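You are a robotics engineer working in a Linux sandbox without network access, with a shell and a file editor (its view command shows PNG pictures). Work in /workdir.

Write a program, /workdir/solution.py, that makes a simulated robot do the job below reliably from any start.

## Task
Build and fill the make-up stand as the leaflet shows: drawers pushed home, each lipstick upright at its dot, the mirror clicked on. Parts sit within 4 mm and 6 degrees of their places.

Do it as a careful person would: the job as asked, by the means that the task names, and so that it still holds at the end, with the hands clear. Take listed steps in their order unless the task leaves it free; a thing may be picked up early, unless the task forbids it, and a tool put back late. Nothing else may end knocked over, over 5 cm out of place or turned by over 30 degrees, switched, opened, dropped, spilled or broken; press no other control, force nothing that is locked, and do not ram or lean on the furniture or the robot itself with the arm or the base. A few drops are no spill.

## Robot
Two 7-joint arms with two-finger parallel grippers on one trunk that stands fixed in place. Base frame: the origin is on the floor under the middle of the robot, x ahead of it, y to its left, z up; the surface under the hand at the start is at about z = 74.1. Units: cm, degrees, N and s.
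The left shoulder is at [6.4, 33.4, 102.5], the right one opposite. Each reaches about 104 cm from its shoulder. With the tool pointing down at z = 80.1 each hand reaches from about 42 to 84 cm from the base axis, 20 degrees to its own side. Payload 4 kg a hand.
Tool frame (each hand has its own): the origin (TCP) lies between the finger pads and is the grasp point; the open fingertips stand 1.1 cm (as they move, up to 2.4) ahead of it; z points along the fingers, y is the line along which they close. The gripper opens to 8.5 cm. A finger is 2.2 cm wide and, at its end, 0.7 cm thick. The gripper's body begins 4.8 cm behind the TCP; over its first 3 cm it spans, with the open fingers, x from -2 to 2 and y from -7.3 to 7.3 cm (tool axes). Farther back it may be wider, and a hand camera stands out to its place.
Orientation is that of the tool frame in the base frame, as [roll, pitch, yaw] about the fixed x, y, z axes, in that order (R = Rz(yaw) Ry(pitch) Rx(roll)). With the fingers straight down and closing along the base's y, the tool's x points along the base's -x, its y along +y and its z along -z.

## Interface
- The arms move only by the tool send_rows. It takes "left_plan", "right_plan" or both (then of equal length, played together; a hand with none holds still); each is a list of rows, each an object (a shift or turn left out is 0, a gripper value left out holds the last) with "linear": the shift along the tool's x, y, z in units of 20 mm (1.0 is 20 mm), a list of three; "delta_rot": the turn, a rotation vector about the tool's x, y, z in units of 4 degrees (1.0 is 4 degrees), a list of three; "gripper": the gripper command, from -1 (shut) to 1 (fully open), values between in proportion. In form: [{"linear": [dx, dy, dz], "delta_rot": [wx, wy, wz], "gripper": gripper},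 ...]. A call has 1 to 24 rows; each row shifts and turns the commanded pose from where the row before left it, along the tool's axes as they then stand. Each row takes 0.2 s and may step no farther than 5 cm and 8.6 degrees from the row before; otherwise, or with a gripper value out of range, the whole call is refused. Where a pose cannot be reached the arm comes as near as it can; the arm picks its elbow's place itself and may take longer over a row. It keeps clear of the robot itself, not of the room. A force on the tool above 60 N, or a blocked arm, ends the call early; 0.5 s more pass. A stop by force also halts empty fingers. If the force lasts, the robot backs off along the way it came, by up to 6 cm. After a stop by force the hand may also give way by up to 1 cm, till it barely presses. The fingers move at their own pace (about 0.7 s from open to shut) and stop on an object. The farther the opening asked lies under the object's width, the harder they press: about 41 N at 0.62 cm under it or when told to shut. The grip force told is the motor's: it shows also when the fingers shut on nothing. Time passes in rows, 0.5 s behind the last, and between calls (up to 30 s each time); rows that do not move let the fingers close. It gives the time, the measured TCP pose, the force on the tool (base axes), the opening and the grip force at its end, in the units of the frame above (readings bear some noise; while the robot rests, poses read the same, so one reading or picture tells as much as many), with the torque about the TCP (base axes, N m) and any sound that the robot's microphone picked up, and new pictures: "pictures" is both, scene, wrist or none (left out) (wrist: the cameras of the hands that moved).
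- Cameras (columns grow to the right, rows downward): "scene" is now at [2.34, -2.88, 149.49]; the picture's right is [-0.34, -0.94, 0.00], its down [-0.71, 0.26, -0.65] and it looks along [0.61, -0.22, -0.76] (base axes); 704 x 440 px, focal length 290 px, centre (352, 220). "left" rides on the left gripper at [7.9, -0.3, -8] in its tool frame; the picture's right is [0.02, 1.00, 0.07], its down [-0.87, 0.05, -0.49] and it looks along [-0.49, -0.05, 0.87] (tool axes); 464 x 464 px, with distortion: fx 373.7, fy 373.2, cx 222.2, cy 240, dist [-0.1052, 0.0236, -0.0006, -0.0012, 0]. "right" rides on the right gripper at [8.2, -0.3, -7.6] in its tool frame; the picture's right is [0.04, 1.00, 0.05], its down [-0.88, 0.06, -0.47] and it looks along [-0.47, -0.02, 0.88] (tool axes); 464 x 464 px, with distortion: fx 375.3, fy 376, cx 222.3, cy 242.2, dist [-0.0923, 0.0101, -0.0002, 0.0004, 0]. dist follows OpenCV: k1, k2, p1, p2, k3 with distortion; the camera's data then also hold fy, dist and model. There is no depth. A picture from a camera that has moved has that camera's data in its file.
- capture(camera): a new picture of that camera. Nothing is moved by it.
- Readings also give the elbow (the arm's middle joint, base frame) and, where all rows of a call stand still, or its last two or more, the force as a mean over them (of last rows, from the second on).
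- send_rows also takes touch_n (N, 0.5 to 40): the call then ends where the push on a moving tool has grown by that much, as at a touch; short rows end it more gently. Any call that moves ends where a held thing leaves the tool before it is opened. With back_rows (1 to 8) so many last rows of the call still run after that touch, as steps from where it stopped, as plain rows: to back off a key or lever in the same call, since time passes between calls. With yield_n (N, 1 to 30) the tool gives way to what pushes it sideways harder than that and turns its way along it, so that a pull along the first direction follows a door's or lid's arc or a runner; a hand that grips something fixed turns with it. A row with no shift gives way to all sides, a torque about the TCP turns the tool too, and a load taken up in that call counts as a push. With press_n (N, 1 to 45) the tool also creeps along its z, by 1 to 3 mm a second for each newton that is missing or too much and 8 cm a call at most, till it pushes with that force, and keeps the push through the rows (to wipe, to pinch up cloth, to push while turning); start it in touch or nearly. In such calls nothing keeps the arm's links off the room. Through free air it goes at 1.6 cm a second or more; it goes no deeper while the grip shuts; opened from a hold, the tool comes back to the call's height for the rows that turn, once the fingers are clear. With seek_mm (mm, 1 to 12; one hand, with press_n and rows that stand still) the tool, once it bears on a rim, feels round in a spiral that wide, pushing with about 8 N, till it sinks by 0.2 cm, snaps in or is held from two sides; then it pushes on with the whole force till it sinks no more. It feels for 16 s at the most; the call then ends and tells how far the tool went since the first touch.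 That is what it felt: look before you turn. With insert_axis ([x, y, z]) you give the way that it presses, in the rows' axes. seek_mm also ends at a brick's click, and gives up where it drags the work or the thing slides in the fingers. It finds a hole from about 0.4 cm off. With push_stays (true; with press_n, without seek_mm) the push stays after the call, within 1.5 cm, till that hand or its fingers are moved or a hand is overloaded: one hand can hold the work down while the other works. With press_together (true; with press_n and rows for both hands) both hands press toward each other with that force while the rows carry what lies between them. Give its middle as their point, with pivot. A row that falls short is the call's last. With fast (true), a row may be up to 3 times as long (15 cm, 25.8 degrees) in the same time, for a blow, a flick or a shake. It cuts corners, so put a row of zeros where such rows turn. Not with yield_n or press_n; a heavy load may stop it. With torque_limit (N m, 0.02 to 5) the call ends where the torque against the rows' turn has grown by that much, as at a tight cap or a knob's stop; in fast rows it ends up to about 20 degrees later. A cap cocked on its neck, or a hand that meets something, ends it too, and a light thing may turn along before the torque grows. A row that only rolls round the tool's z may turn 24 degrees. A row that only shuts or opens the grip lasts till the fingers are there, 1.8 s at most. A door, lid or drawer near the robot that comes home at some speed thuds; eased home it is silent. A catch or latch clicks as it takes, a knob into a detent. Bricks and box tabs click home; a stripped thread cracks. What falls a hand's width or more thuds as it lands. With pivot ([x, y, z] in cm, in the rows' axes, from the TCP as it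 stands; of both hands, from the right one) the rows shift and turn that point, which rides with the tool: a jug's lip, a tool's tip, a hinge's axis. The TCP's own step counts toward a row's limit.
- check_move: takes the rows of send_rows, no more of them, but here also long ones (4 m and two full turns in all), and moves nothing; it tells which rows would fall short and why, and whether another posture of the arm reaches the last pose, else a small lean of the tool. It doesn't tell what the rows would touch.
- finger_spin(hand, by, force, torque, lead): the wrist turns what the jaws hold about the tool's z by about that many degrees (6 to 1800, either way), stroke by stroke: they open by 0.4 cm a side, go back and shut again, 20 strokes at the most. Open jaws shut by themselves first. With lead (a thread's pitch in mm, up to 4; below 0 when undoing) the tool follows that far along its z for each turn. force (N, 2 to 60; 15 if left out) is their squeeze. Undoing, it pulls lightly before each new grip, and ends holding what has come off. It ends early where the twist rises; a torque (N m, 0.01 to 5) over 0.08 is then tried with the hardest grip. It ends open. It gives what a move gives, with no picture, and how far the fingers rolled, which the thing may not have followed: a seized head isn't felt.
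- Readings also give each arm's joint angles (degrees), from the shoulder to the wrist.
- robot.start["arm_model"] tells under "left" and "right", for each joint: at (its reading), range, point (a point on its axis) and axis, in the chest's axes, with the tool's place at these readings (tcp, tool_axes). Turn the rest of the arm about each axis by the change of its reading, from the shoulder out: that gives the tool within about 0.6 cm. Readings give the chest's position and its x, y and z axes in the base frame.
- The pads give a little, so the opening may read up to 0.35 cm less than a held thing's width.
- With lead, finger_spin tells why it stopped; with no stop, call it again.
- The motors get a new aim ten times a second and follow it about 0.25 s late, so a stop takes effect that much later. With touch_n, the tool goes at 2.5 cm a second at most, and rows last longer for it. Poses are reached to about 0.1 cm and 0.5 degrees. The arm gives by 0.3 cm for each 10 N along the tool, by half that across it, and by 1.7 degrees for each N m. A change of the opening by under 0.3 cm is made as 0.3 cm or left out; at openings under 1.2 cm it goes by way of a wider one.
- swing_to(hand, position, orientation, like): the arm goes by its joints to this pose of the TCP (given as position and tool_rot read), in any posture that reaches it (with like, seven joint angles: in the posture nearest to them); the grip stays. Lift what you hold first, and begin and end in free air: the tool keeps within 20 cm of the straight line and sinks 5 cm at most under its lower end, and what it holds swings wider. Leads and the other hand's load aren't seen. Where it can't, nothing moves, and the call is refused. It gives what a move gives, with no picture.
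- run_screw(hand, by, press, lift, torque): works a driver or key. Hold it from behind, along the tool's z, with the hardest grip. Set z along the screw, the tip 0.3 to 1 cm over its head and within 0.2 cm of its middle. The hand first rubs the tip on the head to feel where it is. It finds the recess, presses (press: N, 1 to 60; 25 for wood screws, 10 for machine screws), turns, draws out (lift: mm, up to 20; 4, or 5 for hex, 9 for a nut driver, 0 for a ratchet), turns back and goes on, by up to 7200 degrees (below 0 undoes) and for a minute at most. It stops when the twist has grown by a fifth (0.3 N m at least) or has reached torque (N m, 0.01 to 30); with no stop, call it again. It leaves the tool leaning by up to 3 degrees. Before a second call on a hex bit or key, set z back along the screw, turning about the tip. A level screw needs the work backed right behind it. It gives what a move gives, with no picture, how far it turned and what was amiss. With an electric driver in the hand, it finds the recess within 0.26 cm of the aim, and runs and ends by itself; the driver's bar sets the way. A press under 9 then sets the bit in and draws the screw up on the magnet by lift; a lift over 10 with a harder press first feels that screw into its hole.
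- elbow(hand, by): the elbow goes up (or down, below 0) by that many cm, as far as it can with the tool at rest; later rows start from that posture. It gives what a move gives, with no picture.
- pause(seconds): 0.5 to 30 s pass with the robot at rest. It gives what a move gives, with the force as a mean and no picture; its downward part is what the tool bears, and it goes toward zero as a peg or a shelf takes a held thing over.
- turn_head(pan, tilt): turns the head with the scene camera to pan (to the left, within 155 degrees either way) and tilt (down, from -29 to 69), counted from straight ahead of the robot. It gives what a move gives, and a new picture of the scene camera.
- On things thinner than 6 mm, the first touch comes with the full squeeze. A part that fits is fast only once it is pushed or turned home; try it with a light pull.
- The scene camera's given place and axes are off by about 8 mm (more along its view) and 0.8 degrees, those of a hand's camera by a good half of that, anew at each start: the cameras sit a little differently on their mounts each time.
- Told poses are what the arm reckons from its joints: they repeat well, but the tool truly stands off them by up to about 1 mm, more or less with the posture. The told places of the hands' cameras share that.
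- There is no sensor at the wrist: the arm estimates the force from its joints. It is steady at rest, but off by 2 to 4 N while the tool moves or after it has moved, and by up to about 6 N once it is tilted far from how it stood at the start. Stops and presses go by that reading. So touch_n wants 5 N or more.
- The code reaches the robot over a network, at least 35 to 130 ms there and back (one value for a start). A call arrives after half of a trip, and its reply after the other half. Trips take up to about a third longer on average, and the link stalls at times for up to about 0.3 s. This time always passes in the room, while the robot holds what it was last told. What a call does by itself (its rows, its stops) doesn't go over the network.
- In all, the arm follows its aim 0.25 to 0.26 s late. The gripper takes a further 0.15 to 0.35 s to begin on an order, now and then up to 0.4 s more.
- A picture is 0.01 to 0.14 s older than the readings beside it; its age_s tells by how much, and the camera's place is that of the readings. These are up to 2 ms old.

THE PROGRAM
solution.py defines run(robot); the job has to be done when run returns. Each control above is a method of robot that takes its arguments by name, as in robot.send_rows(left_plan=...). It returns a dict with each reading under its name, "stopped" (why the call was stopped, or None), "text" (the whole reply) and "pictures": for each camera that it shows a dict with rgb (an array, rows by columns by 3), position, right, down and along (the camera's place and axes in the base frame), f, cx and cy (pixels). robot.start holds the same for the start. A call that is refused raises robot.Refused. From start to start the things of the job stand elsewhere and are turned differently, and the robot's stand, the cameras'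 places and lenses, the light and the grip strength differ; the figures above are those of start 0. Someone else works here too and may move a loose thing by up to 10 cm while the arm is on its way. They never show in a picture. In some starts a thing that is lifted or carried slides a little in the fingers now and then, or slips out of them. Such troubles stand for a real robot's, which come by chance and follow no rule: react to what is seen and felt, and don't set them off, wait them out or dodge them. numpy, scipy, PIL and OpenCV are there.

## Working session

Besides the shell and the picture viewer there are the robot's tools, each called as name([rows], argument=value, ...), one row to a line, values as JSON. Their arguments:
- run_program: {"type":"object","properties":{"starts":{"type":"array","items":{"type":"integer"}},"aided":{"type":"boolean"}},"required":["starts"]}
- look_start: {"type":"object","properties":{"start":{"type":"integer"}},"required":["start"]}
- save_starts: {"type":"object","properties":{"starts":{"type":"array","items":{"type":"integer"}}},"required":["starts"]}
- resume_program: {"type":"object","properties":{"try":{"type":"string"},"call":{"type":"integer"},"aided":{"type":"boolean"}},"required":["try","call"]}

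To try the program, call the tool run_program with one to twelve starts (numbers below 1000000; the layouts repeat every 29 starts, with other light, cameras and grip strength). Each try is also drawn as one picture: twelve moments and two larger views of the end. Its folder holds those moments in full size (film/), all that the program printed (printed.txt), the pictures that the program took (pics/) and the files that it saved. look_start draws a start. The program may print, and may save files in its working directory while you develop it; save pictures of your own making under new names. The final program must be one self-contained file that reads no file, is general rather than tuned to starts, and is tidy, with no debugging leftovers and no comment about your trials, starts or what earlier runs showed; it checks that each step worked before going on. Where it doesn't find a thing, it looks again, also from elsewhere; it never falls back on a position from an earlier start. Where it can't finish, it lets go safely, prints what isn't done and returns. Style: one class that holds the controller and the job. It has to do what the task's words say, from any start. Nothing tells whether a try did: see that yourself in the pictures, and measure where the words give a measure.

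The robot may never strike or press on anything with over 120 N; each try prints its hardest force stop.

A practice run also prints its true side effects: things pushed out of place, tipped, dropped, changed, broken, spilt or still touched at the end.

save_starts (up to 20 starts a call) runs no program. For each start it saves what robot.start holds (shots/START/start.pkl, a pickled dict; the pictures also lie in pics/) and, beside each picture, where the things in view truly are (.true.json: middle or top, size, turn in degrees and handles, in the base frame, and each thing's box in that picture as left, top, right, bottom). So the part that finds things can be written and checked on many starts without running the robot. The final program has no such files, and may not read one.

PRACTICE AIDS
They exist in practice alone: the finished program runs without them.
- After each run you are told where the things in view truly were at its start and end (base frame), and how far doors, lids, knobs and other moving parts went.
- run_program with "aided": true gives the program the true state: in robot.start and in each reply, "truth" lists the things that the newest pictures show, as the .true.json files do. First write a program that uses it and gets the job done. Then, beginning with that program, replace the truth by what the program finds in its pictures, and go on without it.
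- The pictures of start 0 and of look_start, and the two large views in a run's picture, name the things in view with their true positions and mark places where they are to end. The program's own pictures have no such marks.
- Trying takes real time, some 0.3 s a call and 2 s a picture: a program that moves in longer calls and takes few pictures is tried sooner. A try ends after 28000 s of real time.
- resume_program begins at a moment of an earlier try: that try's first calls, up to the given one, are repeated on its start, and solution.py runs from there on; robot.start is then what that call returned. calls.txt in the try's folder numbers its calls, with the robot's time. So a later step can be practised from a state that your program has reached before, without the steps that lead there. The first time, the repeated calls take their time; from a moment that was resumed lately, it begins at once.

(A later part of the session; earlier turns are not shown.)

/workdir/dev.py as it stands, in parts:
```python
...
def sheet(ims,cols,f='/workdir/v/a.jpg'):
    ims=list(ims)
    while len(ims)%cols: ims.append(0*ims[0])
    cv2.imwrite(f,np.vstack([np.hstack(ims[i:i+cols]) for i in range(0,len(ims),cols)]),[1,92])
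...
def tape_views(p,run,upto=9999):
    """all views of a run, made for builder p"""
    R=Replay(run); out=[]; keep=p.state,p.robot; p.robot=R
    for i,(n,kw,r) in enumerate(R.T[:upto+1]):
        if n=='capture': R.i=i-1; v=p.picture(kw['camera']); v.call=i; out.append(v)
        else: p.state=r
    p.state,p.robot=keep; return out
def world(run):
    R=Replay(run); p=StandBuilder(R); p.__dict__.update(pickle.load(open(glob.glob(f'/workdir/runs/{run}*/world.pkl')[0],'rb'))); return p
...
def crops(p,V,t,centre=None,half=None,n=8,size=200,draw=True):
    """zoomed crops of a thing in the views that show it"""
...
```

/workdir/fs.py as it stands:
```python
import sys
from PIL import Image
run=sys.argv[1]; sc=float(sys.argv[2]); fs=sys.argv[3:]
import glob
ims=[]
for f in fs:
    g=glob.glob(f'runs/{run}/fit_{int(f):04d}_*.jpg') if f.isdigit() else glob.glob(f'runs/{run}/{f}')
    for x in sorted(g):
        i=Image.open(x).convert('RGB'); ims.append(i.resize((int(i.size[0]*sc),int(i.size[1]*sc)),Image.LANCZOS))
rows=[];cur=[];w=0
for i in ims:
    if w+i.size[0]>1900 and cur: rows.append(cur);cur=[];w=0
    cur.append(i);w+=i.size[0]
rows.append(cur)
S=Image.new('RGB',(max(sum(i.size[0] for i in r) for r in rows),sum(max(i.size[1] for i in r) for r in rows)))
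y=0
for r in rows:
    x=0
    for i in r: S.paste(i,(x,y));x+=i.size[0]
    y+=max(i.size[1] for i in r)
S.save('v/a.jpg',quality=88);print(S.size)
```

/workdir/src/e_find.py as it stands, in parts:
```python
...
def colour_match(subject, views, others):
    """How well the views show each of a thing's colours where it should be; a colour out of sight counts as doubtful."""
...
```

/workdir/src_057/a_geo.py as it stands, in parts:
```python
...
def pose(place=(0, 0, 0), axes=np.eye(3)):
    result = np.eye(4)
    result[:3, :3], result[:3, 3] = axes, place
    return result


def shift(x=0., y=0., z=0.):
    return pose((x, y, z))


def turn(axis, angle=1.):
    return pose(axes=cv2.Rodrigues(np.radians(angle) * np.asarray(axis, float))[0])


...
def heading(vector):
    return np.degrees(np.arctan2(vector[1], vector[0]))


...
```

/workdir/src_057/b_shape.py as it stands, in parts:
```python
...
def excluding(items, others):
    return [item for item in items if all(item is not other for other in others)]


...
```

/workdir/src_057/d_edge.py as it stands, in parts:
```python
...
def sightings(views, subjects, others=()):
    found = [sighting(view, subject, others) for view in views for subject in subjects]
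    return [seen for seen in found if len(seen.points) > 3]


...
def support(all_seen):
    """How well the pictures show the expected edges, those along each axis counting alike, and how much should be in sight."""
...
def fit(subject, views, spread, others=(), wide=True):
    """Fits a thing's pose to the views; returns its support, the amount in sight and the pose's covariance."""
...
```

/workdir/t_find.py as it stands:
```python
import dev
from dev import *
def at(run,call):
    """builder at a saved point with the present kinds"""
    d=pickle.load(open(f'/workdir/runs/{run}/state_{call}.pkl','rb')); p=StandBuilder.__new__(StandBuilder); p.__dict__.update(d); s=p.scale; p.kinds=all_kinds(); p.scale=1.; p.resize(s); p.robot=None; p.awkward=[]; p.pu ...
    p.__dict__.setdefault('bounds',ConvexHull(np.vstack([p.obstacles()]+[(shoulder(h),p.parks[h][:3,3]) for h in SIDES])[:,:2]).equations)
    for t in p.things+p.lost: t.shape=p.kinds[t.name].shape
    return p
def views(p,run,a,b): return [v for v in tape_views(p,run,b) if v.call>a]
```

```bash
cd /workdir && python fs.py 061_start144 1 627 673 677 678 682 686 687 691; cat src/c_parts*.py | sed -n 1,200p
```

```text
(1856, 1856)


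# ---------------------------------------------------------------- the parts
# Each part's frame lies at the middle of its foot, as the part sits in the stand: x along the stand, y to its rear.
# The sizes are nominal; the kit's true scale is measured in the pictures.

SLOTS = (-11.8, 0., 11.8)
HOLES = (-9., -5.4, -1.8, 1.8, 5.4, 9.)
CUPS = {'powder brush': (-10., 10.), 'shadow brush': (-5.6, 5.6)}
BAYS = (-5.9, 5.9)
FOOTPRINT = np.array([(-13.2, 13.2), (-7.5, 7.5)])
FORECOURT = np.array([(-11.3, 11.3), (-21.6, -7.5)])  # where the drawers are led in
ROUND = 24  # the number of ways round in which a round part is tried
DEEP_GRIP = 2.7  # how low an upright is held to slide the base by it
PANELS = ('upright', 'back panel')
SHADES = ('ruby', 'rose', 'coral', 'plum', 'cocoa', 'onyx')
SLOT_Y, GROOVE_Y, DRAWER_Y, HOLE_Y, DOT_Y, CUP_Y = .1, 6.55, .2, .1, -1.68, 5.2
BASE_TOP, TAB, STOREY, DECK_TOP, HOLE_FLOOR, HOLDER_TOP, CUP_TOP, POST_TOP, PIN = 1.4, .8, 5.8, .9, 1.3, 2.9, 3.7, 7., 1.25


def base_items():
    items = box(13.2, 7.5, (.22, BASE_TOP), 'wood') + box(12.4, 6.7, (0, .22), '', False)
    return items + rim(0, GROOVE_Y, BASE_TOP, 12.05, .335) + sum((rim(x, SLOT_Y, BASE_TOP, .44, 2.55) for x in SLOTS), [])


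def upright_items():
    items = [item for item in box(.4, 6, (TAB, TAB + STOREY), 'wood') if item[0] == 'solid' or abs(item[1][1]) > 2.5]
    return items + [item for item in box(.38, 2.48, (.05, 7.3), 'wood')
                    if item[0] == 'solid' or not TAB < item[1][2] < TAB + STOREY]


def deck_items():
    items = box(13.2, (-6.6, 7.4), (0, DECK_TOP), 'wood') + box(10.8, (-2.4, 1.8), (DECK_TOP, HOLDER_TOP), 'white')
    items += box(1.18, (CUP_Y - 1.18, CUP_Y + 1.18), (DECK_TOP, CUP_TOP), 'brass') + rim(0, CUP_Y, CUP_TOP, .64, .64)
    for x in SLOTS[::2]:
        items += rim(x, 0, DECK_TOP, .44, 2.55)
    for x in HOLES:
        items += ring((x, HOLE_Y, HOLDER_TOP), 1.) + ring((x, DOT_Y, HOLDER_TOP), .47)
    for x in sum(CUPS.values(), ()):
        items += rod(x, CUP_Y, (DECK_TOP, CUP_TOP), .9, 'brass')
    return items


def drawer_items():
    items = [item for item in box(5.35, 6, (0, 5.45), 'pink') if item[0] == 'edge'] + rim(0, 0, 5.45, 4.96, 5.61)
    for side in (-1, 1):
        items += box((4.96 * side, 5.35 * side), 6, (0, 5.45), 'pink', False)
        items += box(5.35, (5.61 * side, 6 * side), (0, 5.45), 'pink', False)
    return items + box(5.35, 6, (0, .4), 'pink', False) + box(.75, (-7.95, -6), (2.05, 4.1), 'brass')


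def lipstick_items(shade):
    items = rod(0, 0, (0, 2.55), .94, 'brass') + rod(0, 0, (2.55, 7.1), .94, shade)
    return items + ring(.05 * Z, .92) + ring(2.55 * Z, .94) + ring(7.08 * Z, .92)


def brush_items(handle, head, heights, radii):
    items = rod(0, 0, (0, 7.5), .6, handle) + rod(0, 0, (7.5, 9.5), .6, 'brass') + ring(.05 * Z, .58) + ring(7.5 * Z, .6)
    for low, high, radius in zip(heights, heights[1:], radii):
        items += rod(0, 0, (low, high), radius, head, False)
    return items


def mirror_items():
    disc = shift(z=5.65) @ turn(X, 90)
    items = [('solid', disc, np.array([4, 4, .42]), True, 'brass'), ('solid', disc, np.array([3.7, 3.7, .6]), True, '')]
    for radius, y in ((4, -.42), (4, .42), (3.7, -.6), (3.7, .6)):
        items += ring((0, y, 5.65), radius, (X, Z))
    return items + rod(0, 0, (0, 1.7), .86, 'brass') + ring(.05 * Z, .84)


def leaflet_items():
    """The board, with the wooden patches of its two boldest drawings."""
    patches = ((6.1, 18.4), (1.7, 3.5)), ((6.1, 18.4), (5.4, 7.7)), ((-5, -1), (2.4, 4))
    return box(20.9, (0, .2), (0, 29.7), '') + sum((box(xs, (-.06, 0), zs, 'wood', False) for xs, zs in patches), [])


def grips(width, closing, xs, ys, zs, cost=0., leans=range(-60, 61, 10), reach=1.):
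    """Ways to hold a part: the fingers close along an axis, lean about it and reach so far past one of the points."""
    return [Record(width=width, closing=closing, point=np.array(point, float), lean=lean, flip=flip, reach=reach,
                   cost=cost + .6 * norm(np.abs(point) - np.abs([xs[0], ys[0], zs[0]])),
                   axes=aligning(Y, closing) @ turn(Y, lean) @ FINGERS_DOWN @ turn(Z, flip))
            for point in itertools.product(xs, ys, zs) for flip in (0, 180) for lean in leans]


def low_grips(width, closing, xs, ys, zs, height, downs=(-90, 90)):
    """Grips for a fallen part, whose points lie at that height above the table; at the leans in downs the tool points down."""
    return [grip for down in downs for tilt in (0, -15, 15, -30, 30) for slope in [np.radians(abs(tilt))]
            for grip in grips(width, closing, xs, ys, zs, 8 + .15 * abs(tilt) / height, [down + tilt],
                              (.95 * height - .14 - 1.1 * np.sin(slope)) / np.cos(slope))]


def tipped(axis, *angles):
    return [turn(axis, angle) for angle in angles]


PUSHES = grips(0, X, [0], [-13], [3.5], leans=range(-30, 61, 15)) + grips(0, Y, [0], [-13], [3], 2, range(-45, 46, 15))


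def all_kinds():
    """Each kind of thing: how many ways round it looks the same, its grips, the depth of its seat, the ways in which it
    may fall, and how high it stands at first and how deep in its holder."""
    def kind(items, symmetry, holds=(), depth=0., falls=tipped(X, 25, 50, 72, 90, 108), stance=pose(), sunk=0.):
        return Record(shape=shape(items), symmetry=symmetry, stance=stance, sunk=sunk, depth=depth, falls=falls,
                      turns=np.array([turn(Z, 360 * i / symmetry) for i in range(symmetry)]),
                      grips=[grip for grip in holds if symmetry == 1 or grip.closing[2] or not grip.flip])

    raised, cup, leaning = shift(z=.38), CUP_TOP - DECK_TOP, (0, 18, 36, 54, 72, 90)
    upright = (grips(.8, X, [0], [0, -2, 2, -4.6, 4.6], [5.2, 6.2]) + grips(.8, X, [0], [0], [6.95], 4)
               + grips(.8, X, [0], [0], [DEEP_GRIP], 8) + grips(.8, X, [0], [0], [7.7], 30)
               + low_grips(STOREY, Z, [0], [-4.2, 4.2], [TAB + STOREY / 2], .4))
    panel = grips(.6, Y, [-2.5, 2.5, -5, 5, -8, 8], [0], [4.4, 5.5]) + low_grips(6.47, Z, [0, -4, 4, -8, 8], [0], [3.27], .3, [0])
    deck = (grips(4.2, Y, [0], [-.3], [2.3]) + grips(4.2, Y, [0], [-.3], [2.7], 4) + grips(4.2, Y, [-2.8, 2.8], [-.3], [2.3, 2.7], 28)
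            + grips(4.2, Y, [-7, 7], [-.3], [2.3, 2.7], 46) + grips(2.36, X, [0], [CUP_Y], [2.7, 3.1], 40, range(-65, 66, 5)))
    drawer = (grips(.39, Y, [-2.4, 2.4], [-5.8], [4]) + grips(.39, Y, [0], [5.8], [4], 3)
              + grips(.39, X, [-5.15, 5.15], [-3.5], [4], 9) + grips(1.5, X, [0], [-7.4, -7.9], [3.1], 6, range(-30, 211, 15))
              + grips(2.05, Z, [0], [-7.4], [3.08], 9, range(-90, 91, 30)))
    brush = grips(1.2, Y, [0], [0], [7, 6, 8, 4.5]) + low_grips(1.2, Y, [0], [0], [7, 3.5], .6)
    post = grips(1.2, Y, [0], [0], [5.4]) + low_grips(1.2, Y, [0], [0], [5.4, 2], .6)
    mirror = grips(1.2, Y, [0], [0], [6.7]) + low_grips(1.72, X, [0], [0], [.2], .86)
    lipstick = (grips(1.88, Y, [0], [0], [5.3]) + low_grips(1.88, Y, [0], [0], [5.3, 1.8], .94)
                + grips(7.1, Z, [0, -.4, .4], [0], [3.55], 24, [0], .3) + grips(1.88, Y, [0], [0], [3.5], 16, (-105, -90, -75, 75, 90, 105), .35))
    return {
        'base': kind(base_items(), 1, falls=()),
        'upright': kind(upright_items(), 2, upright, TAB, tipped(Y, *leaning) + [turn(X, 28) @ turn(Y, 90)], raised, 1.2),
        'back panel': kind(box(12, .3, (.03, 6.5), 'white'), 2, panel, TAB,
                           tipped(X, *leaning) + [turn(Y, 20) @ turn(X, 90)], raised),
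        'deck': kind(deck_items(), 1, deck, TAB, ()),
        'drawer': kind(drawer_items(), 1, drawer, falls=tipped(X, -90, -15, 15, 180) + tipped(Y, -90, -15, 15, 90)),
        'powder brush': kind(brush_items('ebony', 'sable', (9.5, 10.6, 12.8, 13.4), (.9, 1.3, .9)),
                             ROUND, brush, cup, stance=raised, sunk=2.3),
        'shadow brush': kind(brush_items('teal', 'cream', (9.5, 11.1, 11.8), (.55, .35)), ROUND, brush, cup, stance=raised, sunk=2.3),
        'post': kind(box(.6, .6, (0, POST_TOP), 'brass') + rod(0, 0, (POST_TOP, POST_TOP + PIN), .29, 'brass'),
                     4, post, cup, stance=raised, sunk=2.3),
        'mirror': kind(mirror_items(), 2, mirror, PIN, tipped(X, 20, 45, 70, 90, 105), shift(z=.9)),
        'leaflet': kind(leaflet_items(), 1, falls=(), stance=turn(X, -30)),
        **{shade + ' lipstick': kind(lipstick_items(shade), ROUND, lipstick, HOLDER_TOP - HOLE_FLOOR) for shade in SHADES}}


def resting(body, turned):
    """The pose in which a shape, so turned, lies on the floor of its frame."""
    corners = apply(turned, body.corners)
    return shift(*-apply(turned, body.centre)[:2], -corners[..., 2].min()) @ turned


def seat_of(place):
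    return place.host.part.pose @ place.seat


def fingertip(opening):
    """How far the fingertips stand ahead of the TCP."""
    return np.sqrt(5.749 ** 2 - (opening / 2 - .57) ** 2) - 3.3


@functools.lru_cache(maxsize=None)
def hand_shape(opening, skin=False):
    gap, tip = opening / 2, fingertip(opening)
    boxes = [(2, 6.3 + gap / 4, (-9.8, -4.75)), ((-5.4, -3), 1.5, (-12.3, -8.2)),
             ((6.4, 9.9), 1.7, (-11.6, -7.6)), ((3, 8), 1.7, (-14, -10.5)), ((3.8, 7.6), 4.7, (-17, -14))]
    items = rod(0, 0, (-14, -8.5), 3.9, '', False) + rod(0, 0, (-36, -14), 4.9, '', False)
    for side in (-1, 1):
        def span(inner, outer):
            return side * inner, side * min(outer, 7.4)

        boxes += [(1.1, span(gap, gap + .7), (tip - 3.75, tip)), (.8, span(gap + .1, gap + 1.25), (tip - 4.2, tip - .65)),
                  (1.35, span(gap + .1, gap + 3), (tip - 5.8, tip - 4.2)),
                  (1.95, span(gap + .1, gap + 1.4), (tip - 5.8, tip - 4.4)),
                  (1.95, span(.7 * gap + .2, gap + 4.4), (-4.75, tip - 5.6))]
        for x, y in ((1.103, .156), (1.103, .664), (-1.088, .005)):
            items += line((x, side * (gap + y), tip - 3.4), (x, side * (gap + y), tip - .5), step=.2)
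        items += line((-.7, side * gap, tip + .01), (.7, side * gap, tip + .01), step=.15)
        for x, z in ((1.06, tip - .272), (1.1, tip - 3.732)):
            items += line((x, side * (gap + .18), z), (x, side * (gap + .6), z), step=.05)
    return shape(items + sum((box(*limits, '', False) for limits in boxes), []), skin)
```

View /workdir/v/a.jpg

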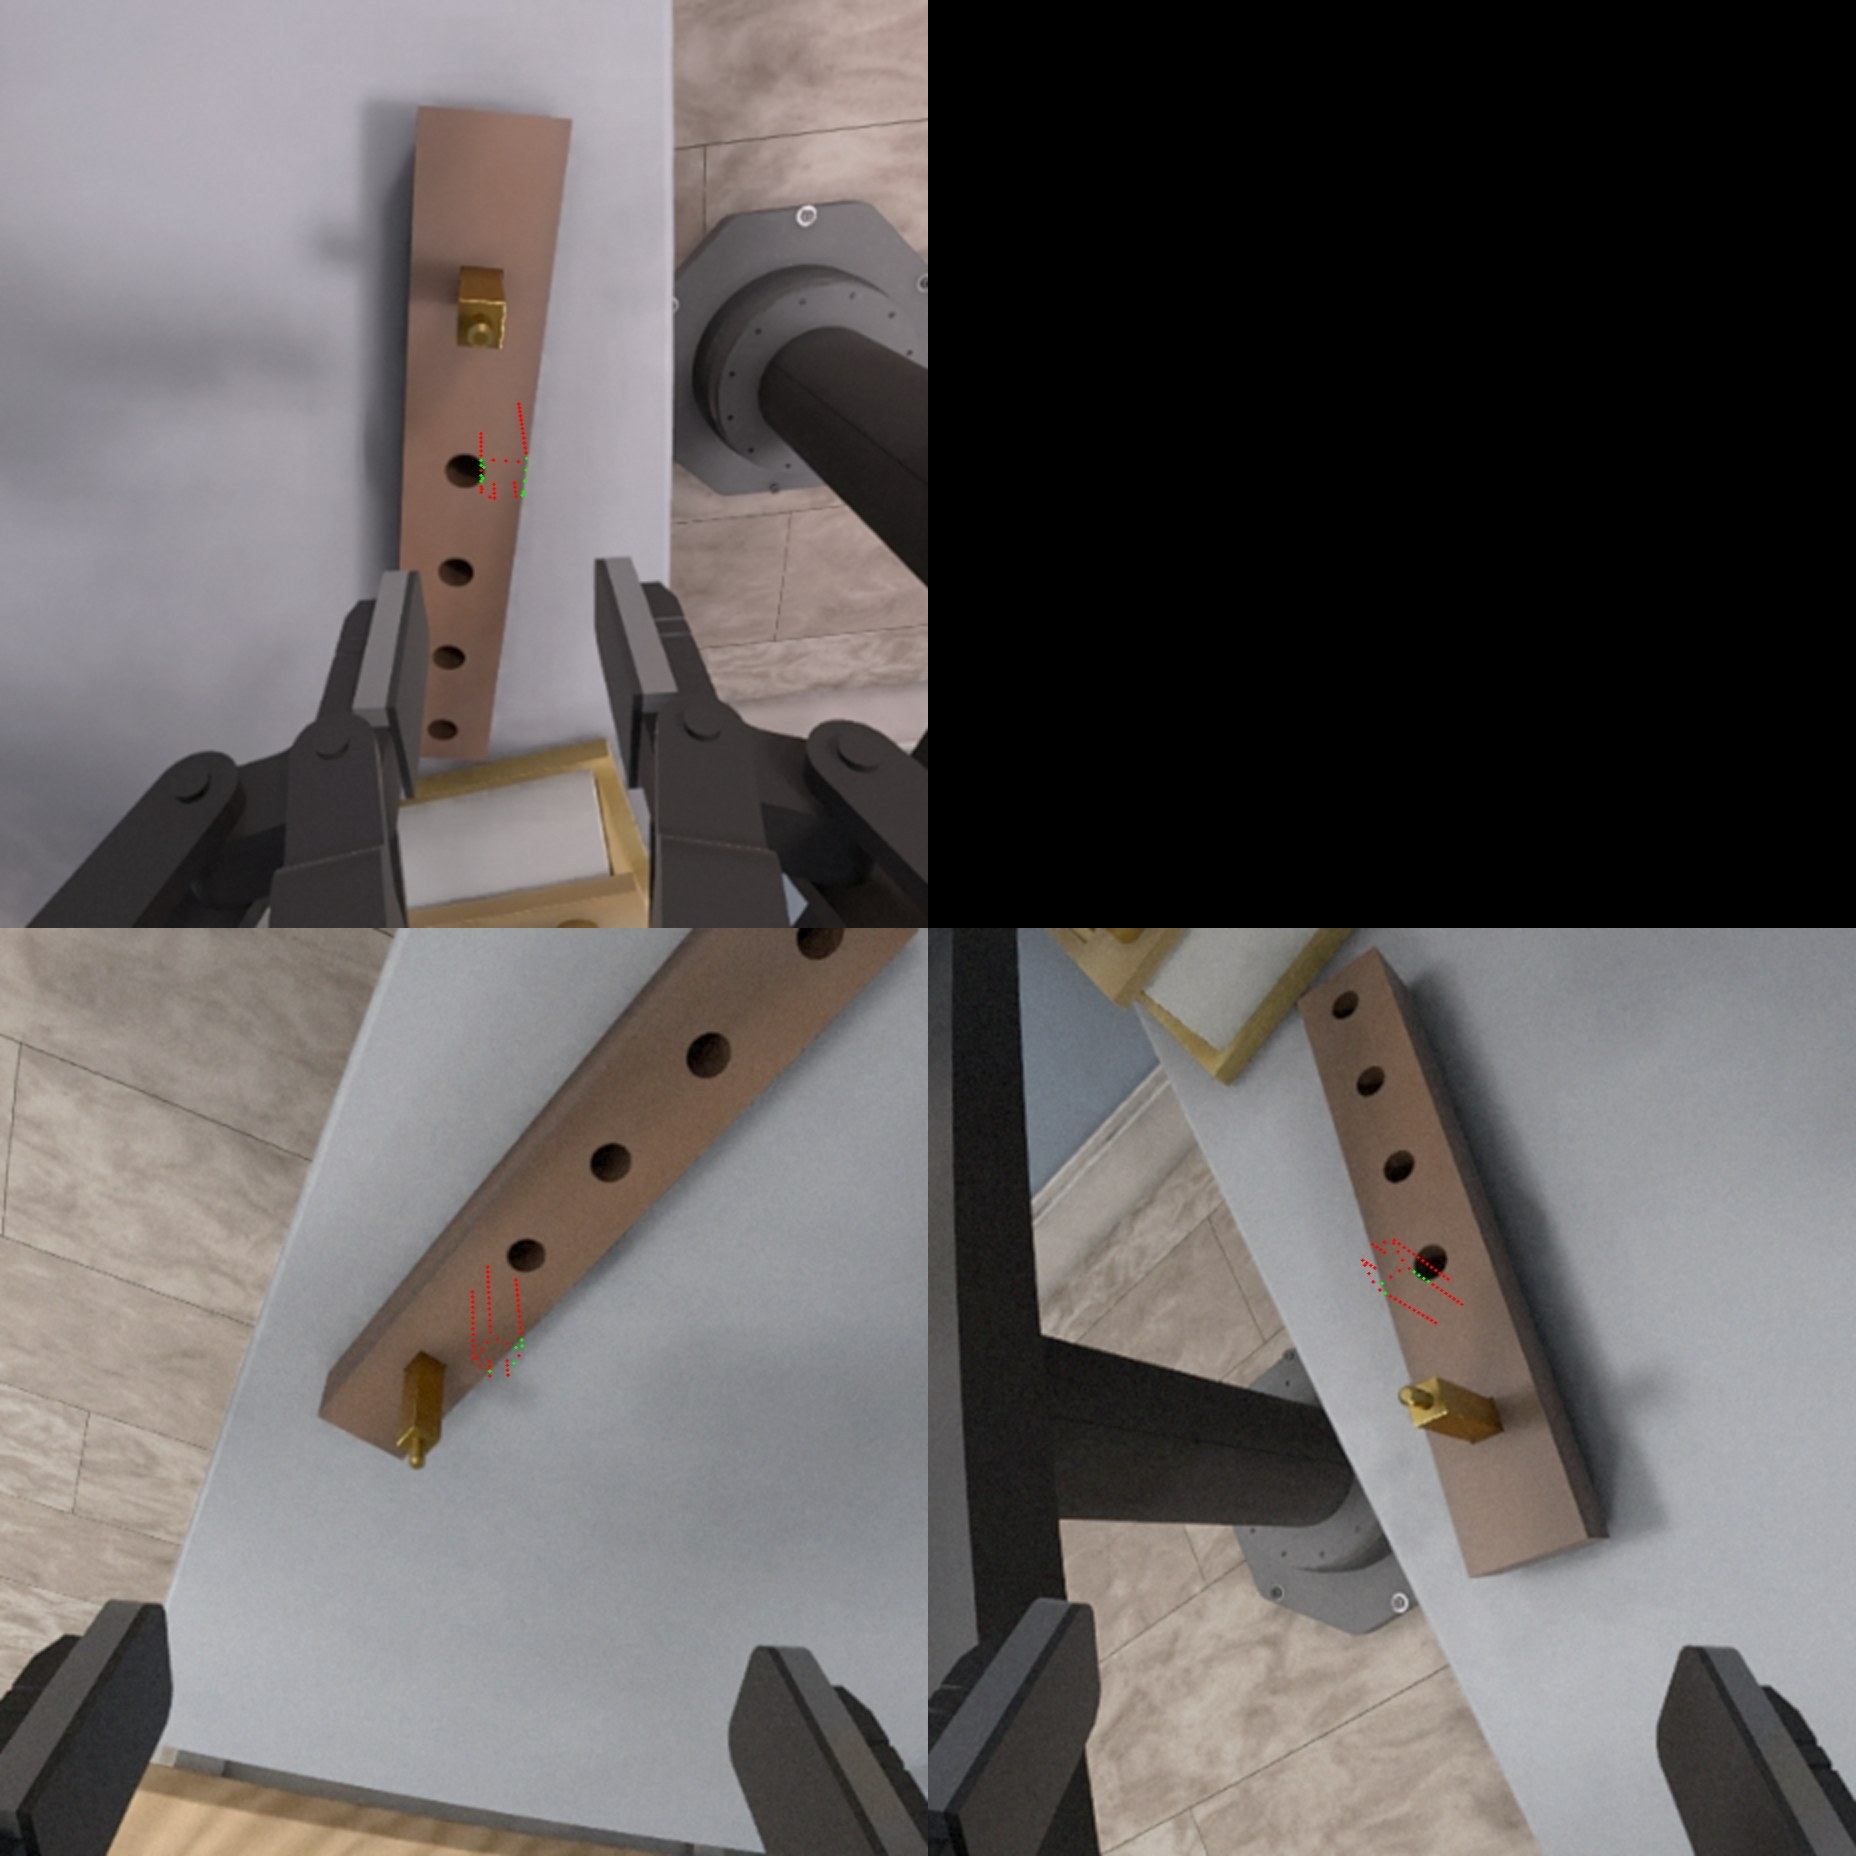

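```bash
cd /workdir && cat src/d_edge*.py src/e_find*.py
```

```text
# ---------------------------------------------------------------- fitting shapes to the edges in pictures

def told_camera(picture):
    axes = np.array([picture['right'], picture['down'], picture['along']]).T
    return pose(picture['position'], Rotation.from_matrix(axes).as_matrix())


def make_view(name, picture, mount, tools, hands):
    """A picture with all that is needed to place it; mount and error are the corrections to its told pose."""
    return Record(name=name, told=told_camera(picture), mount=mount, tools=tools, hands=hands,
                  rgb=picture['rgb'],  #D
                  error=Record(pose=pose()), centre=np.array([picture['cx'], picture['cy']]) - .5,
                  focal=np.array([picture['f'], picture.get('fy', picture['f'])]), lens=picture.get('dist', [0] * 5),
                  smooth=cv2.GaussianBlur(picture['rgb'].astype(np.float32), (0, 0), .7), tones=None)


def camera_of(view, subject=None):
    """The camera's pose; the arm's error plays no part for what rides on the camera's own hand."""
    frame = view.told @ view.mount.pose
    return frame if subject is not None and subject.hand == view.name else frame @ view.error.pose


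def placed(subject, view):
    return view.tools[subject.hand] @ subject.pose if subject.hand else subject.pose


def project(view, camera, points):
    local = (points - camera[:3, 3]) @ camera[:3, :3]
    depth = np.maximum(local[..., 2], 1e-3)
    x, y = local[..., 0] / depth, local[..., 1] / depth
    k1, k2, p1, p2, k3 = view.lens
    r = np.minimum(x * x + y * y, 1.6)
    gain = 1 + r * (k1 + r * (k2 + r * k3)) + np.clip(2 * (p1 * y + p2 * x), -.02, .02)
    return np.stack([x * gain + p2 * r, y * gain + p1 * r], -1) * view.focal + view.centre


def inside(view, pixels, border=3):
    return ((pixels > border) & (pixels < np.array(view.smooth.shape[1::-1]) - 1 - border)).all(-1)


def sample(image, pixels):
    grid = np.clip(pixels, -9, 9999).astype(np.float32)
    values = cv2.remap(image, grid.reshape(len(grid), -1, 2), None, cv2.INTER_LINEAR, borderMode=cv2.BORDER_REPLICATE)
    return values.reshape(pixels.shape[:-1] + image.shape[2:])


def unhidden(eye, points, blockers):
    """Which points an eye sees past the blockers, given as (shape, pose, margin)."""
    seen, rays = np.ones(len(points), bool), unit(points - eye)
    for body, frame, margin in blockers:
        towards = apply(frame, body.centre) - eye
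        near = seen & (towards @ towards - (rays @ towards) ** 2 < body.radius ** 2)
        if near.any():
            back = inverse(frame)
            seen[near] = ~hidden_by(body, apply(back, eye), apply(back, points[near]), margin)
    return seen


def visible(view, points, things, subject=None):
    camera = camera_of(view, subject)
    seen = inside(view, project(view, camera, points))
    if seen.any():
        blockers = [(item, -.04) for item in things] + [(hand, .12) for hand in view.hands if hand is not subject]
        seen[seen] = unhidden(camera[:3, 3], points[seen], [(item.shape, placed(item, view), m) for item, m in blockers])
    return seen


def sighting(view, subject, others):
    """The edge points of a thing that a view should show."""
    body, frame = subject.shape, placed(subject, view)
    to_eye = apply(inverse(frame), camera_of(view, subject)[:3, 3]) - body.points
    level = to_eye * [1, 1, 0]
    lean = np.minimum(abs(body.radii) / (norm(level, axis=1) + 1e-9), 1)[:, None]
    points = (body.points + abs(body.radii)[:, None] * lean * unit(level)
              + body.radii[:, None] * np.sqrt(1 - lean ** 2) * np.cross(Z, unit(level)))
    pixels_per_cm = view.focal[0] / norm(to_eye, axis=1)
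    widths = (body.faces @ unit(to_eye)[:, :, None])[..., 0].min(1) * pixels_per_cm
    crease = widths > 0
    spacing = EDGE_STEP * pixels_per_cm * norm(np.cross(body.tangents, unit(to_eye)), axis=1)
    keep = ~(crease & (widths < 3)) & (lean[:, 0] < .7) & ((points[:, 2] > subject.sunk) | (subject.sunk == 0))
    keep &= visible(view, apply(frame, points), [subject] + excluding(others, [subject]), subject)
    weights = np.where(crease, .5, 1) * np.minimum(spacing / 4, 1)
    return Record(view=view, subject=subject, points=points[keep], tangents=body.tangents[keep], weights=weights[keep])


def sightings(views, subjects, others=()):
    found = [sighting(view, subject, others) for view in views for subject in subjects]
    return [seen for seen in found if len(seen.points) > 3]


def riding(seen, carrier):
    """A sighting as a part of another thing, to which its subject is fixed."""
    seat = inverse(carrier.pose) @ seen.subject.pose
    return Record(view=seen.view, subject=carrier, points=apply(seat, seen.points), tangents=seen.tangents @ seat[:3, :3].T,
                  weights=seen.weights)


def finger_sightings(views):
    return [sighting(view, view.hands[0], ()) for view in views]


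def scan(seen, reach):
    """Samples how strong the picture's edges are across each edge point, in half pixels to either side."""
    view = seen.view
    frame, camera = placed(seen.subject, view), camera_of(view, seen.subject)
    seen.world = apply(frame, seen.points)
    pixels = project(view, camera, seen.world + .01 * np.array([0 * X, X, Y, Z])[:, None])
    seen.pixels, slopes = pixels[0], (pixels[1:] - pixels[0]) / .01
    along = unit(np.einsum('ink,ni->nk', slopes, seen.tangents @ frame[:3, :3].T))
    seen.across = along[:, ::-1] * [1, -1]
    seen.gain = np.einsum('ink,nk->ni', slopes, seen.across)
    steps = np.arange(-2 * reach - 1, 2 * reach + 2) / 2
    track = seen.pixels[:, None] + steps[:, None] * seen.across[:, None]
    colours = sum(sample(view.smooth, track + side * along[:, None]) for side in (-1.3, 0, 1.3)) / 3
    seen.contrast = cv2.GaussianBlur(norm(colours[:, 2:] - colours[:, :-2], axis=2), (5, 1), .9)


def match(seen, tolerance):
    """Finds the offset, in pixels, from each edge point to the picture's edge that suits it best."""
    reach = int(2.5 * tolerance + 2)
    scan(seen, reach)
    before, here, after = seen.contrast[:, :-2], seen.contrast[:, 1:-1], seen.contrast[:, 2:]
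    peak = (here >= before) & (here > after)
    offsets = (np.arange(1 - 2 * reach, 2 * reach) + (before - after) / np.minimum(2 * (before + after) - 4 * here, -1e-6)) / 2
    strength = peak * here ** 2 / (here ** 2 + 6. ** 2)
    best = (strength * here ** .3 * np.exp(-.5 * np.minimum((offsets / tolerance) ** 2, 50))).argmax(1)[:, None]
    seen.strength = np.take_along_axis(strength, best, 1)[:, 0]
    seen.offsets = np.take_along_axis(offsets * peak, best, 1)[:, 0]


def leverage(seen, frame):
    """Pixels that each edge point moves for a step of the given frame."""
    moments = np.cross(seen.world - frame[:3, 3], seen.gain)
    return np.c_[seen.gain @ frame[:3, :3], np.radians(moments) @ frame[:3, :3]]


def normal_equations(all_seen, free, tolerance, extra=None, extras=0):
    """Least-squares terms of the matched edges; free lists (record, spread of its six steps, expected pose)."""
    slots = {id(record): 6 * i + np.arange(6) for i, (record, _, _) in enumerate(free)}
    prior = np.r_[np.concatenate([np.maximum(spread, 1e-4) for _, spread, _ in free]) ** -2, np.ones(extras)]
    matrix = np.diag(prior)
    vector = prior * np.r_[np.concatenate([difference(r.pose, expected) for r, _, expected in free]), np.zeros(extras)]
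    for seen in all_seen:
        match(seen, tolerance)
        view, subject = seen.view, seen.subject
        by_camera = -leverage(seen, camera_of(view, subject))
        movers = [(subject, leverage(seen, placed(subject, view))), (view.mount, by_camera)]
        movers += [(view.error, by_camera)] if subject.hand != view.name else []
        blocks = [(slots[id(record)], block) for record, block in movers if id(record) in slots]
        blocks += [(6 * len(free) + np.arange(extras), extra(seen))] if extras else []
        columns, jacobian = np.concatenate([b[0] for b in blocks]), np.hstack([b[1] for b in blocks])
        weights = seen.weights * seen.strength / (1 + (seen.offsets / tolerance) ** 2) ** 2 / tolerance ** 2
        matrix[np.ix_(columns, columns)] += jacobian.T * weights @ jacobian
        vector[columns] += jacobian.T @ (weights * seen.offsets)
    return matrix, vector


def adjust(all_seen, free, tolerances=(2.5, 1.5, 1., .8, .8), extra=None, extras=0):
    """Moves the free poses until the edges agree; returns the last step and its covariance."""
    for tolerance in tolerances:
        matrix, vector = normal_equations(all_seen, free, tolerance, extra, extras)
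        step = np.linalg.solve(matrix, vector)
        for i, (record, _, _) in enumerate(free):
            record.pose = nudged(record.pose, step[6 * i:])
    return step, np.linalg.inv(matrix)


def search(all_seen, record, spread, moves):
    """Moves a pose to where most edges are met, anywhere within its spread; moves gives the pixels per step."""
    if not all_seen:
        return
    spread, rows = np.asarray(spread, float), []
    for seen in all_seen:
        scan(seen, 1)
    typical = np.concatenate([norm(moves(seen) * spread, axis=1) for seen in all_seen])
    reach, stride = int(np.clip(3 * np.percentile(typical, 90), 4, 70)), 1 + len(typical) // 350
    for seen in all_seen:
        scan(seen, reach)
        rows.append(np.c_[moves(seen), seen.weights[:, None] * seen.contrast / (seen.contrast + 15)][::stride])
    rows = np.vstack(rows).astype(np.float32)
    levers, profiles = rows[:, :6], np.pad(rows[:, 6:], ((0, 0), (1, 1)))
    starts = np.arange(len(rows)) * profiles.shape[1] + 2 * reach + 1
    random = np.random.default_rng(0)
    best = np.zeros((1, 6))
    for width, count in ((1.1, 4000), (.35, 2000), (.15, 1500), (.06, 1000)):
        blurred = cv2.GaussianBlur(profiles, (0, 1), max(.25 * width * np.median(typical), .6), sigmaY=.01).ravel()
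        steps = np.vstack([best, best[np.arange(count) % len(best)] + width * random.normal(size=(count, 6))])
        offsets = np.rint((2 * steps * spread).astype(np.float32) @ levers.T).astype(np.int32)
        scores = blurred[starts + np.clip(offsets, -2 * reach - 1, 2 * reach + 1)].sum(1)
        scores *= 1 - .004 * (steps ** 2 @ (spread > 0))
        best = steps[np.argsort(-scores)[:count // 60]]
    record.pose = nudged(record.pose, best[0] * spread)


def support(all_seen):
    """How well the pictures show the expected edges, those along each axis counting alike, and how much should be in sight."""
    met, total = np.zeros((2, 3))
    for seen in all_seen:
        match(seen, 1.)
        weights = seen.weights[:, None] * seen.tangents ** 2
        met += seen.strength * np.exp(-.5 * (seen.offsets / 1.2) ** 2) @ weights
        total += weights.sum(0)
    return np.cbrt(np.prod((met + 6 * met.sum() / max(total.sum(), 1e-9)) / (total + 6))), total.sum()


def fit(subject, views, spread, others=(), wide=True):
    """Fits a thing's pose to the views; returns its support, the amount in sight and the pose's covariance."""
    free = [(subject, np.asarray(spread, float), subject.pose)]
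    all_seen = sightings(views, [subject], others)
    if wide and all_seen:
        search(all_seen, subject, spread, lambda seen: leverage(seen, placed(subject, seen.view)))
        adjust(all_seen, free, (2.,))
        all_seen = sightings(views, [subject], others)
    _, covariance = adjust(all_seen, free, (1.5, 1., .8, .8))
    return Record(covariance=covariance, **dict(zip(('support', 'amount'), support(all_seen))))


# ---------------------------------------------------------------- finding things by their colours
# A colour is told against the table's: log ratios of red to green and of green to blue, and log brightness.

COLOURS = {  # name: (middle, spread)
    'table': ((0, 0, -.1), (.07, .08, .25)), 'white': ((.03, .05, .45), (.08, .1, .17)),
    'dark': ((.28, .22, -.6), (.13, .12, .35)), 'pale': ((.2, .45, .42), (.12, .14, .2)),
    'wood': ((.25, .52, 0), (.14, .22, .5)), 'brass': ((.25, .62, -.3), (.15, .27, .5)),
    'gleam': ((.26, .7, -.3), (.15, .27, .5)), 'ebony': ((.24, .23, -1.22), (.18, .22, .3)),
    'pink': ((.42, .01, .15), (.14, .09, .35)), 'sable': ((.3, .23, -.26), (.1, .1, .3)),
    'cream': ((.14, .21, .22), (.1, .1, .3)), 'teal': ((-.62, .02, -.6), (.3, .14, .35)),
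    'ruby': ((1.05, -.04, -.05), (.33, .33, .35)), 'rose': ((.48, -.17, .18), (.14, .1, .35)),
    'coral': ((.59, .46, .27), (.15, .24, .3)), 'plum': ((.49, -.57, -.32), (.2, .2, .35)),
    'cocoa': ((.39, .25, -.47), (.14, .13, .3)), 'onyx': ((.04, .02, -1.15), (.14, .14, .3))}
CELL = .4
GRID_ORIGIN, GRID_CELLS = np.array([20., -90.]), (248, 464)


def cells_of(points):
    return tuple(np.clip(np.rint((points[:, :2] - GRID_ORIGIN) / CELL), 0, np.array(GRID_CELLS) - 1).astype(int).T)


def within(radius, place):
    return norm(GRID_ORIGIN + CELL * np.stack(np.indices(GRID_CELLS), -1) - place[:2], axis=2) < radius


def distance_map(points):
    """How far each cell lies outside the area that the points span."""
    hull = cv2.convexHull(np.int32(cells_of(points)).T[:, ::-1].copy())
    return CELL * cv2.distanceTransform(cv2.fillConvexPoly(np.ones(GRID_CELLS, np.uint8), hull, 0), cv2.DIST_L2, 3)


def table_colour(views, height):
    """The commonest colour that one camera sees at the table's height, as log RGB."""
    points = np.stack(np.meshgrid(np.arange(50., 90), np.arange(-45., 50), height), -1).reshape(-1, 3)
    logs = np.log(4 + np.vstack([sample(view.smooth, project(view, camera_of(view), points))[visible(view, points, [])]
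                                 for view in views]))
    hues = logs - logs.mean(1, keepdims=True)
    alike = max((norm(hues - hue, axis=1) < .05 for hue in hues[::len(hues) // 200 + 1]), key=np.sum)
    return hues[alike].mean(0) + np.median(logs[alike].mean(1))


def uncovered(view, things):
    """A mask of the pixels that show neither a hand nor one of the things."""
    mask, camera = np.ones(view.smooth.shape[:2], np.uint8), camera_of(view)
    for blocker in list(things) + view.hands:
        corners = apply(placed(blocker, view), blocker.shape.corners)
        for pixels in project(view, camera, corners[apply(inverse(camera), corners)[..., 2].min(1) > 1]):
            cv2.fillConvexPoly(mask, cv2.convexHull(np.clip(pixels, -3000, 3000).astype(np.int32)), 0)
    return cv2.erode(mask, np.ones((3, 3)))


def tones(view):
    """A view's colours against the table's, with the fall of the light over the picture taken out."""
    if view.tones is None:
        red, green, blue = cv2.split(np.log(view.smooth + 4) - view.mount.table.astype(np.float32))
        level = np.maximum(np.maximum(red, green), blue)
        bare = (np.hypot(red - green, green - blue) < .1) * (abs(level) < .8) * uncovered(view, [])
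        sums = cv2.GaussianBlur(cv2.resize(np.dstack([bare * level, bare]), (29, 29), interpolation=cv2.INTER_AREA), (0, 0), 3)
        level -= cv2.resize(sums[..., 0] / (sums[..., 1] + .03), level.shape[::-1])
        view.tones = np.dstack([red - green, green - blue, level])
    return view.tones


def likeness(values, colour):
    """How surely each of the tones is that colour, rather than the table's, a rival's or some other."""
    def closeness(name):
        middle, spread = np.float32(COLOURS[name])
        return np.exp(-.5 * np.minimum((values - middle) ** 2 @ spread ** -2, 50))

    rivals = SHADES if colour in SHADES else ('gleam', 'dark') if colour == 'gleam' else (colour,)
    return closeness(colour) / (sum(map(closeness, rivals)) + closeness('table') + .02)


def showing(view, look):
    """How surely each pixel shows a colour, or is near an edge."""
    if look != 'edge':
        return likeness(tones(view), look)
    contrast = norm(cv2.morphologyEx(view.smooth, cv2.MORPH_GRADIENT, np.ones((5, 5))), axis=2)
    return contrast ** 2 / (contrast ** 2 + 35 ** 2)


def layer_maker(views, known, height, area=1, doubt=.6):
    """Returns a function that maps, over an area of the table, where all views show a colour at a height above it."""
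    masks = [uncovered(view, known) for view in views]
    knots = GRID_ORIGIN + CELL * (8 * np.stack(np.indices(np.array(GRID_CELLS) // 8), -1) + 3.5)

    @functools.lru_cache(maxsize=None)
    def pictures(colour):
        return [np.dstack([np.uint8(255 * showing(view, colour)) * mask, 255 * mask]) for view, mask in zip(views, masks)]

    @functools.lru_cache(maxsize=None)
    def layer(colour, z):
        points = np.dstack([knots, np.full(knots.shape[:2], height + z)])
        grids = [np.clip(project(view, camera_of(view), points), -9999, 9999).astype(np.float32) for view in views]
        sums = sum(np.float32(cv2.remap(picture, cv2.resize(grid, GRID_CELLS[::-1]), None, cv2.INTER_LINEAR))
                   for grid, picture in zip(grids, pictures(colour)))
        return area * sums[..., 0] / (sums[..., 1] + 255 * doubt)

    return layer


def table_area(views, height):
    """The cells that lie on the table top."""
    bare = np.uint8(layer_maker(views, [], height, doubt=.05)('table', 0) > .42)
    bare = cv2.morphologyEx(bare, cv2.MORPH_OPEN, np.ones((7, 7)))
    count, labels, stats, _ = cv2.connectedComponentsWithStats(bare)
    patches = [label for label in range(1, count) if stats[label, cv2.CC_STAT_AREA] > .15 * bare.sum()]
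    return cv2.fillConvexPoly(0 * bare, cv2.convexHull(cv2.findNonZero(np.uint8(np.isin(labels, patches)))), 1)


def spread_out(points, count):
    """So many of the points that lie far from each other."""
    chosen, distances = [], np.full(len(points), np.inf)
    for _ in range(min(count, len(points))):
        chosen.append(distances.argmax())
        distances = np.minimum(distances, norm(points - points[chosen[-1]], axis=1))
    return points[chosen]


def marks_of(body, stance, sunk, with_edges):
    """Weighted points at which a shape so standing shows each of its colours, and points beside it where it doesn't."""
    points, normals = apply(stance, body.skin), body.normals @ stance[:3, :3].T
    looks = np.select([(body.colours == 'wood') & (normals[:, 2] > .7), body.colours == 'brass'], ['pale', 'gleam'], body.colours)
    usable = (looks != '') & (body.skin[:, 2] >= sunk) & (normals[:, 2] > np.where(np.isin(looks, ('wood', 'white')), .4, -.4))
    patches = {look: (points[own], (points - .2 * normals)[own]) for look in np.unique(looks[usable]) for own in [usable & (looks == look)]}
    if with_edges:
        edges = apply(stance, body.points) + body.radii[:, None] * np.cross(Z, stance[:3, 2])
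        patches['edge'] = edges, edges
    shares, marks = np.sqrt([len(outer) for outer, _ in patches.values()]), []
    for (colour, (outer, inner)), share in zip(patches.items(), shares / shares.sum()):
        beside = np.vstack([outer + apply(turn(Z, angle), X) for angle in range(0, 360, 45)])
        beside = beside[KDTree(outer[:, :2]).query(beside[:, :2])[0] > .9]
        for places, weight in ((inner, share), (beside, -.8 * share)):
            places = spread_out(places, int(40 * share) + 1)
            marks += [Record(place=place, colour=colour, weight=np.float32(weight / len(places))) for place in places]
    return marks


def proposals(marks, period, layer, area):
    """Yields the level poses in an area at which the marks are met best, each with its score."""
    places = np.array([mark.place for mark in marks])
    rows, columns = np.nonzero(area)
    corner = np.array([rows.min(), columns.min()])
    area = area[corner[0]:rows.max() + 1, corner[1]:columns.max() + 1]
    yaws = np.arange(0, period, min(15., 45 / norm(places[:, :2], axis=1).max()))
    scores = np.zeros((len(yaws),) + area.shape, np.float32)
    turns = np.array([turn(Z, yaw)[:2, :3] for yaw in yaws])
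    for mark in marks:
        padded = mark.weight * np.pad(layer(mark.colour, round(mark.place[2] / .7) * .7), 90)
        for score, (i, j) in zip(scores, np.rint(turns @ mark.place / CELL).astype(int) + corner + 90):
            score += padded[i:i + area.shape[0], j:j + area.shape[1]]
    scores *= area
    while True:
        k, i, j = np.unravel_index(scores.argmax(), scores.shape)
        yield scores[k, i, j], shift(*(GRID_ORIGIN + CELL * (corner + (i, j)))) @ turn(Z, yaws[k])
        scores[abs(wrapped(yaws - yaws[k], period)) < min(25, period / 8), max(i - 4, 0):i + 5, max(j - 4, 0):j + 5] = 0


def colour_match(subject, views, others):
    """How well the views show each of a thing's colours where it should be; a colour out of sight counts as doubtful."""
    body = subject.shape
    _, labels, counts = np.unique(body.colours, return_inverse=True, return_counts=True)
    picks = np.flatnonzero(~np.isin(body.colours, ('', 'white')) & (body.skin[:, 2] >= subject.sunk)
                           & (np.random.default_rng(0).random(len(labels)) < 250 / counts[labels]))
    found = {colour: [.2] for colour in body.colours[picks]}
    for view in views if found else ():
        frame, camera = placed(subject, view), camera_of(view, subject)
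        points = apply(frame, body.skin[picks])
        seen = (body.normals[picks] @ frame[:3, :3].T * unit(camera[:3, 3] - points)).sum(1) > .3
        seen &= visible(view, points, [subject] + excluding(others, [subject]), subject)
        for colour in set(body.colours[picks][seen]):
            pixels = project(view, camera, points[seen & (body.colours[picks] == colour)])
            found[colour].extend(likeness(sample(tones(view), pixels), colour))
    return np.prod([np.mean(values) ** (1 / len(found)) for values in found.values()]) if found else .72
```

```bash
cd /workdir && for f in runs/0[456]*/log.txt; do awk '/POINT 1/{exit} /likeliest post/{l=$0} END{if(l)print FILENAME, l}' $f; done | awk '{print $6,$7}' | sort -n | tr '\n' ';'; echo; grep -c "post is not where" runs/0[456]*/printed.txt | grep -v ":0"; df -h . | tail -1; ls runs/*/tape.pkl | wc -l
cat > t_post.py <<'EOF'
from t_find import *
run='061_start144'
p=world(run); V=tape_views(p,run,700)
post=[t for t in p.things if t.name=='post'][0]
others=excluding(p.things,[post])
for name,vs,oth in (('survey',[v for v in V if v.call<51],others),('later',[v for v in V if 630<v.call<687],[]),('close',[v for v in V if 672<v.call<687],[])):
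    for yaw in (3,):
        post.pose=shift(49.95,-20.03,75.2)@turn(Z,yaw)
        r=fit(post,vs,[.2,.2,.1,.5,.5,3],oth)
        print(name,yaw,round(r.support,2),round(r.amount),round(colour_match(post,vs,oth),2),post.pose[:3,3].round(2),heading(post.pose[:,0]).round())
        for v in vs:
            s=support(sightings([v],[post],oth))
            if s[1]>0: print('    ',v.call,np.round(s,2),round(colour_match(post,[v],oth),2))
    if name=='survey': ims=crops(p,vs,post,n=8,size=220,draw=False)+crops(p,vs,post,n=8,size=220)
sheet(ims,8)
EOF
python t_post.py
```

```text
0.31 59;0.32 59;0.32 59;0.32 59;0.34 59;0.35 59;0.36 59;0.36 59;0.37 59;0.38 59;0.40 59;0.40 59;0.40 59;0.42 59;0.42 59;0.44 19;0.45 19;0.45 19;0.45 19;0.45 19;0.45 19;0.46 19;0.46 19;0.47 19;0.47 19;0.48 19;0.48 19;0.49 19;0.49 19;0.49 19;0.49 19;0.49 19;0.50 19;0.50 19;0.50 19;0.51 19;0.51 19;0.51 19;0.51 19;0.52 19;0.52 19;0.53 1;0.53 1;0.53 1;0.53 19;0.54 1;0.54 1;0.54 1;0.54 1;0.54 3;0.54 4;0.55 1;0.55 1;0.56 1;0.56 1;0.56 1;0.56 1;0.56 1;0.56 1;0.57 1;0.57 1;0.57 1;0.57 1;0.57 2;0.59 1;0.59 1;0.59 4;0.60 1;0.60 1;0.60 1;0.61 1;0.62 1;0.63 1;0.63 1;0.64 1;0.65 1;0.66 1;0.66 1;0.66 1;0.67 1;
runs/061_start144/printed.txt:6
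/dev/vda        252G   33G   49G  41% /
162
survey 3 0.72 41 0.51 [ 50.05 -20.25  75.19] 3.0
     4 [0.79 4.5 ] 0.2
     16 [ 0.69 14.1 ] 0.59
     19 [ 0.71 15.52] 0.59
     21 [0.96 2.64] 0.09
     37 [0.71 4.46] 0.58
later 3 0.64 242 0.65 [ 50.   -20.15  75.18] 1.0
     642 [ 0.7  13.81] 0.59
     645 [ 0.73 15.35] 0.59
     647 [0.44 5.53] 0.12
     649 [0.96 5.53] 0.03
     653 [ 0.69 14.39] 0.5
     662 [ 0.54 10.13] 0.63
     673 [ 0.58 40.41] 0.64
     677 [ 0.75 33.87] 0.84
     678 [ 0.78 33.87] 0.85
     682 [ 0.7  36.14] 0.63
     686 [ 0.3  33.24] 0.45
close 3 0.65 178 0.73 [ 49.95 -20.12  75.19] 1.0
     673 [ 0.52 40.47] 0.66
     677 [ 0.8  33.89] 0.86
     678 [ 0.83 33.89] 0.86
     682 [ 0.7 36.2] 0.64
     686 [ 0.34 33.21] 0.43
```

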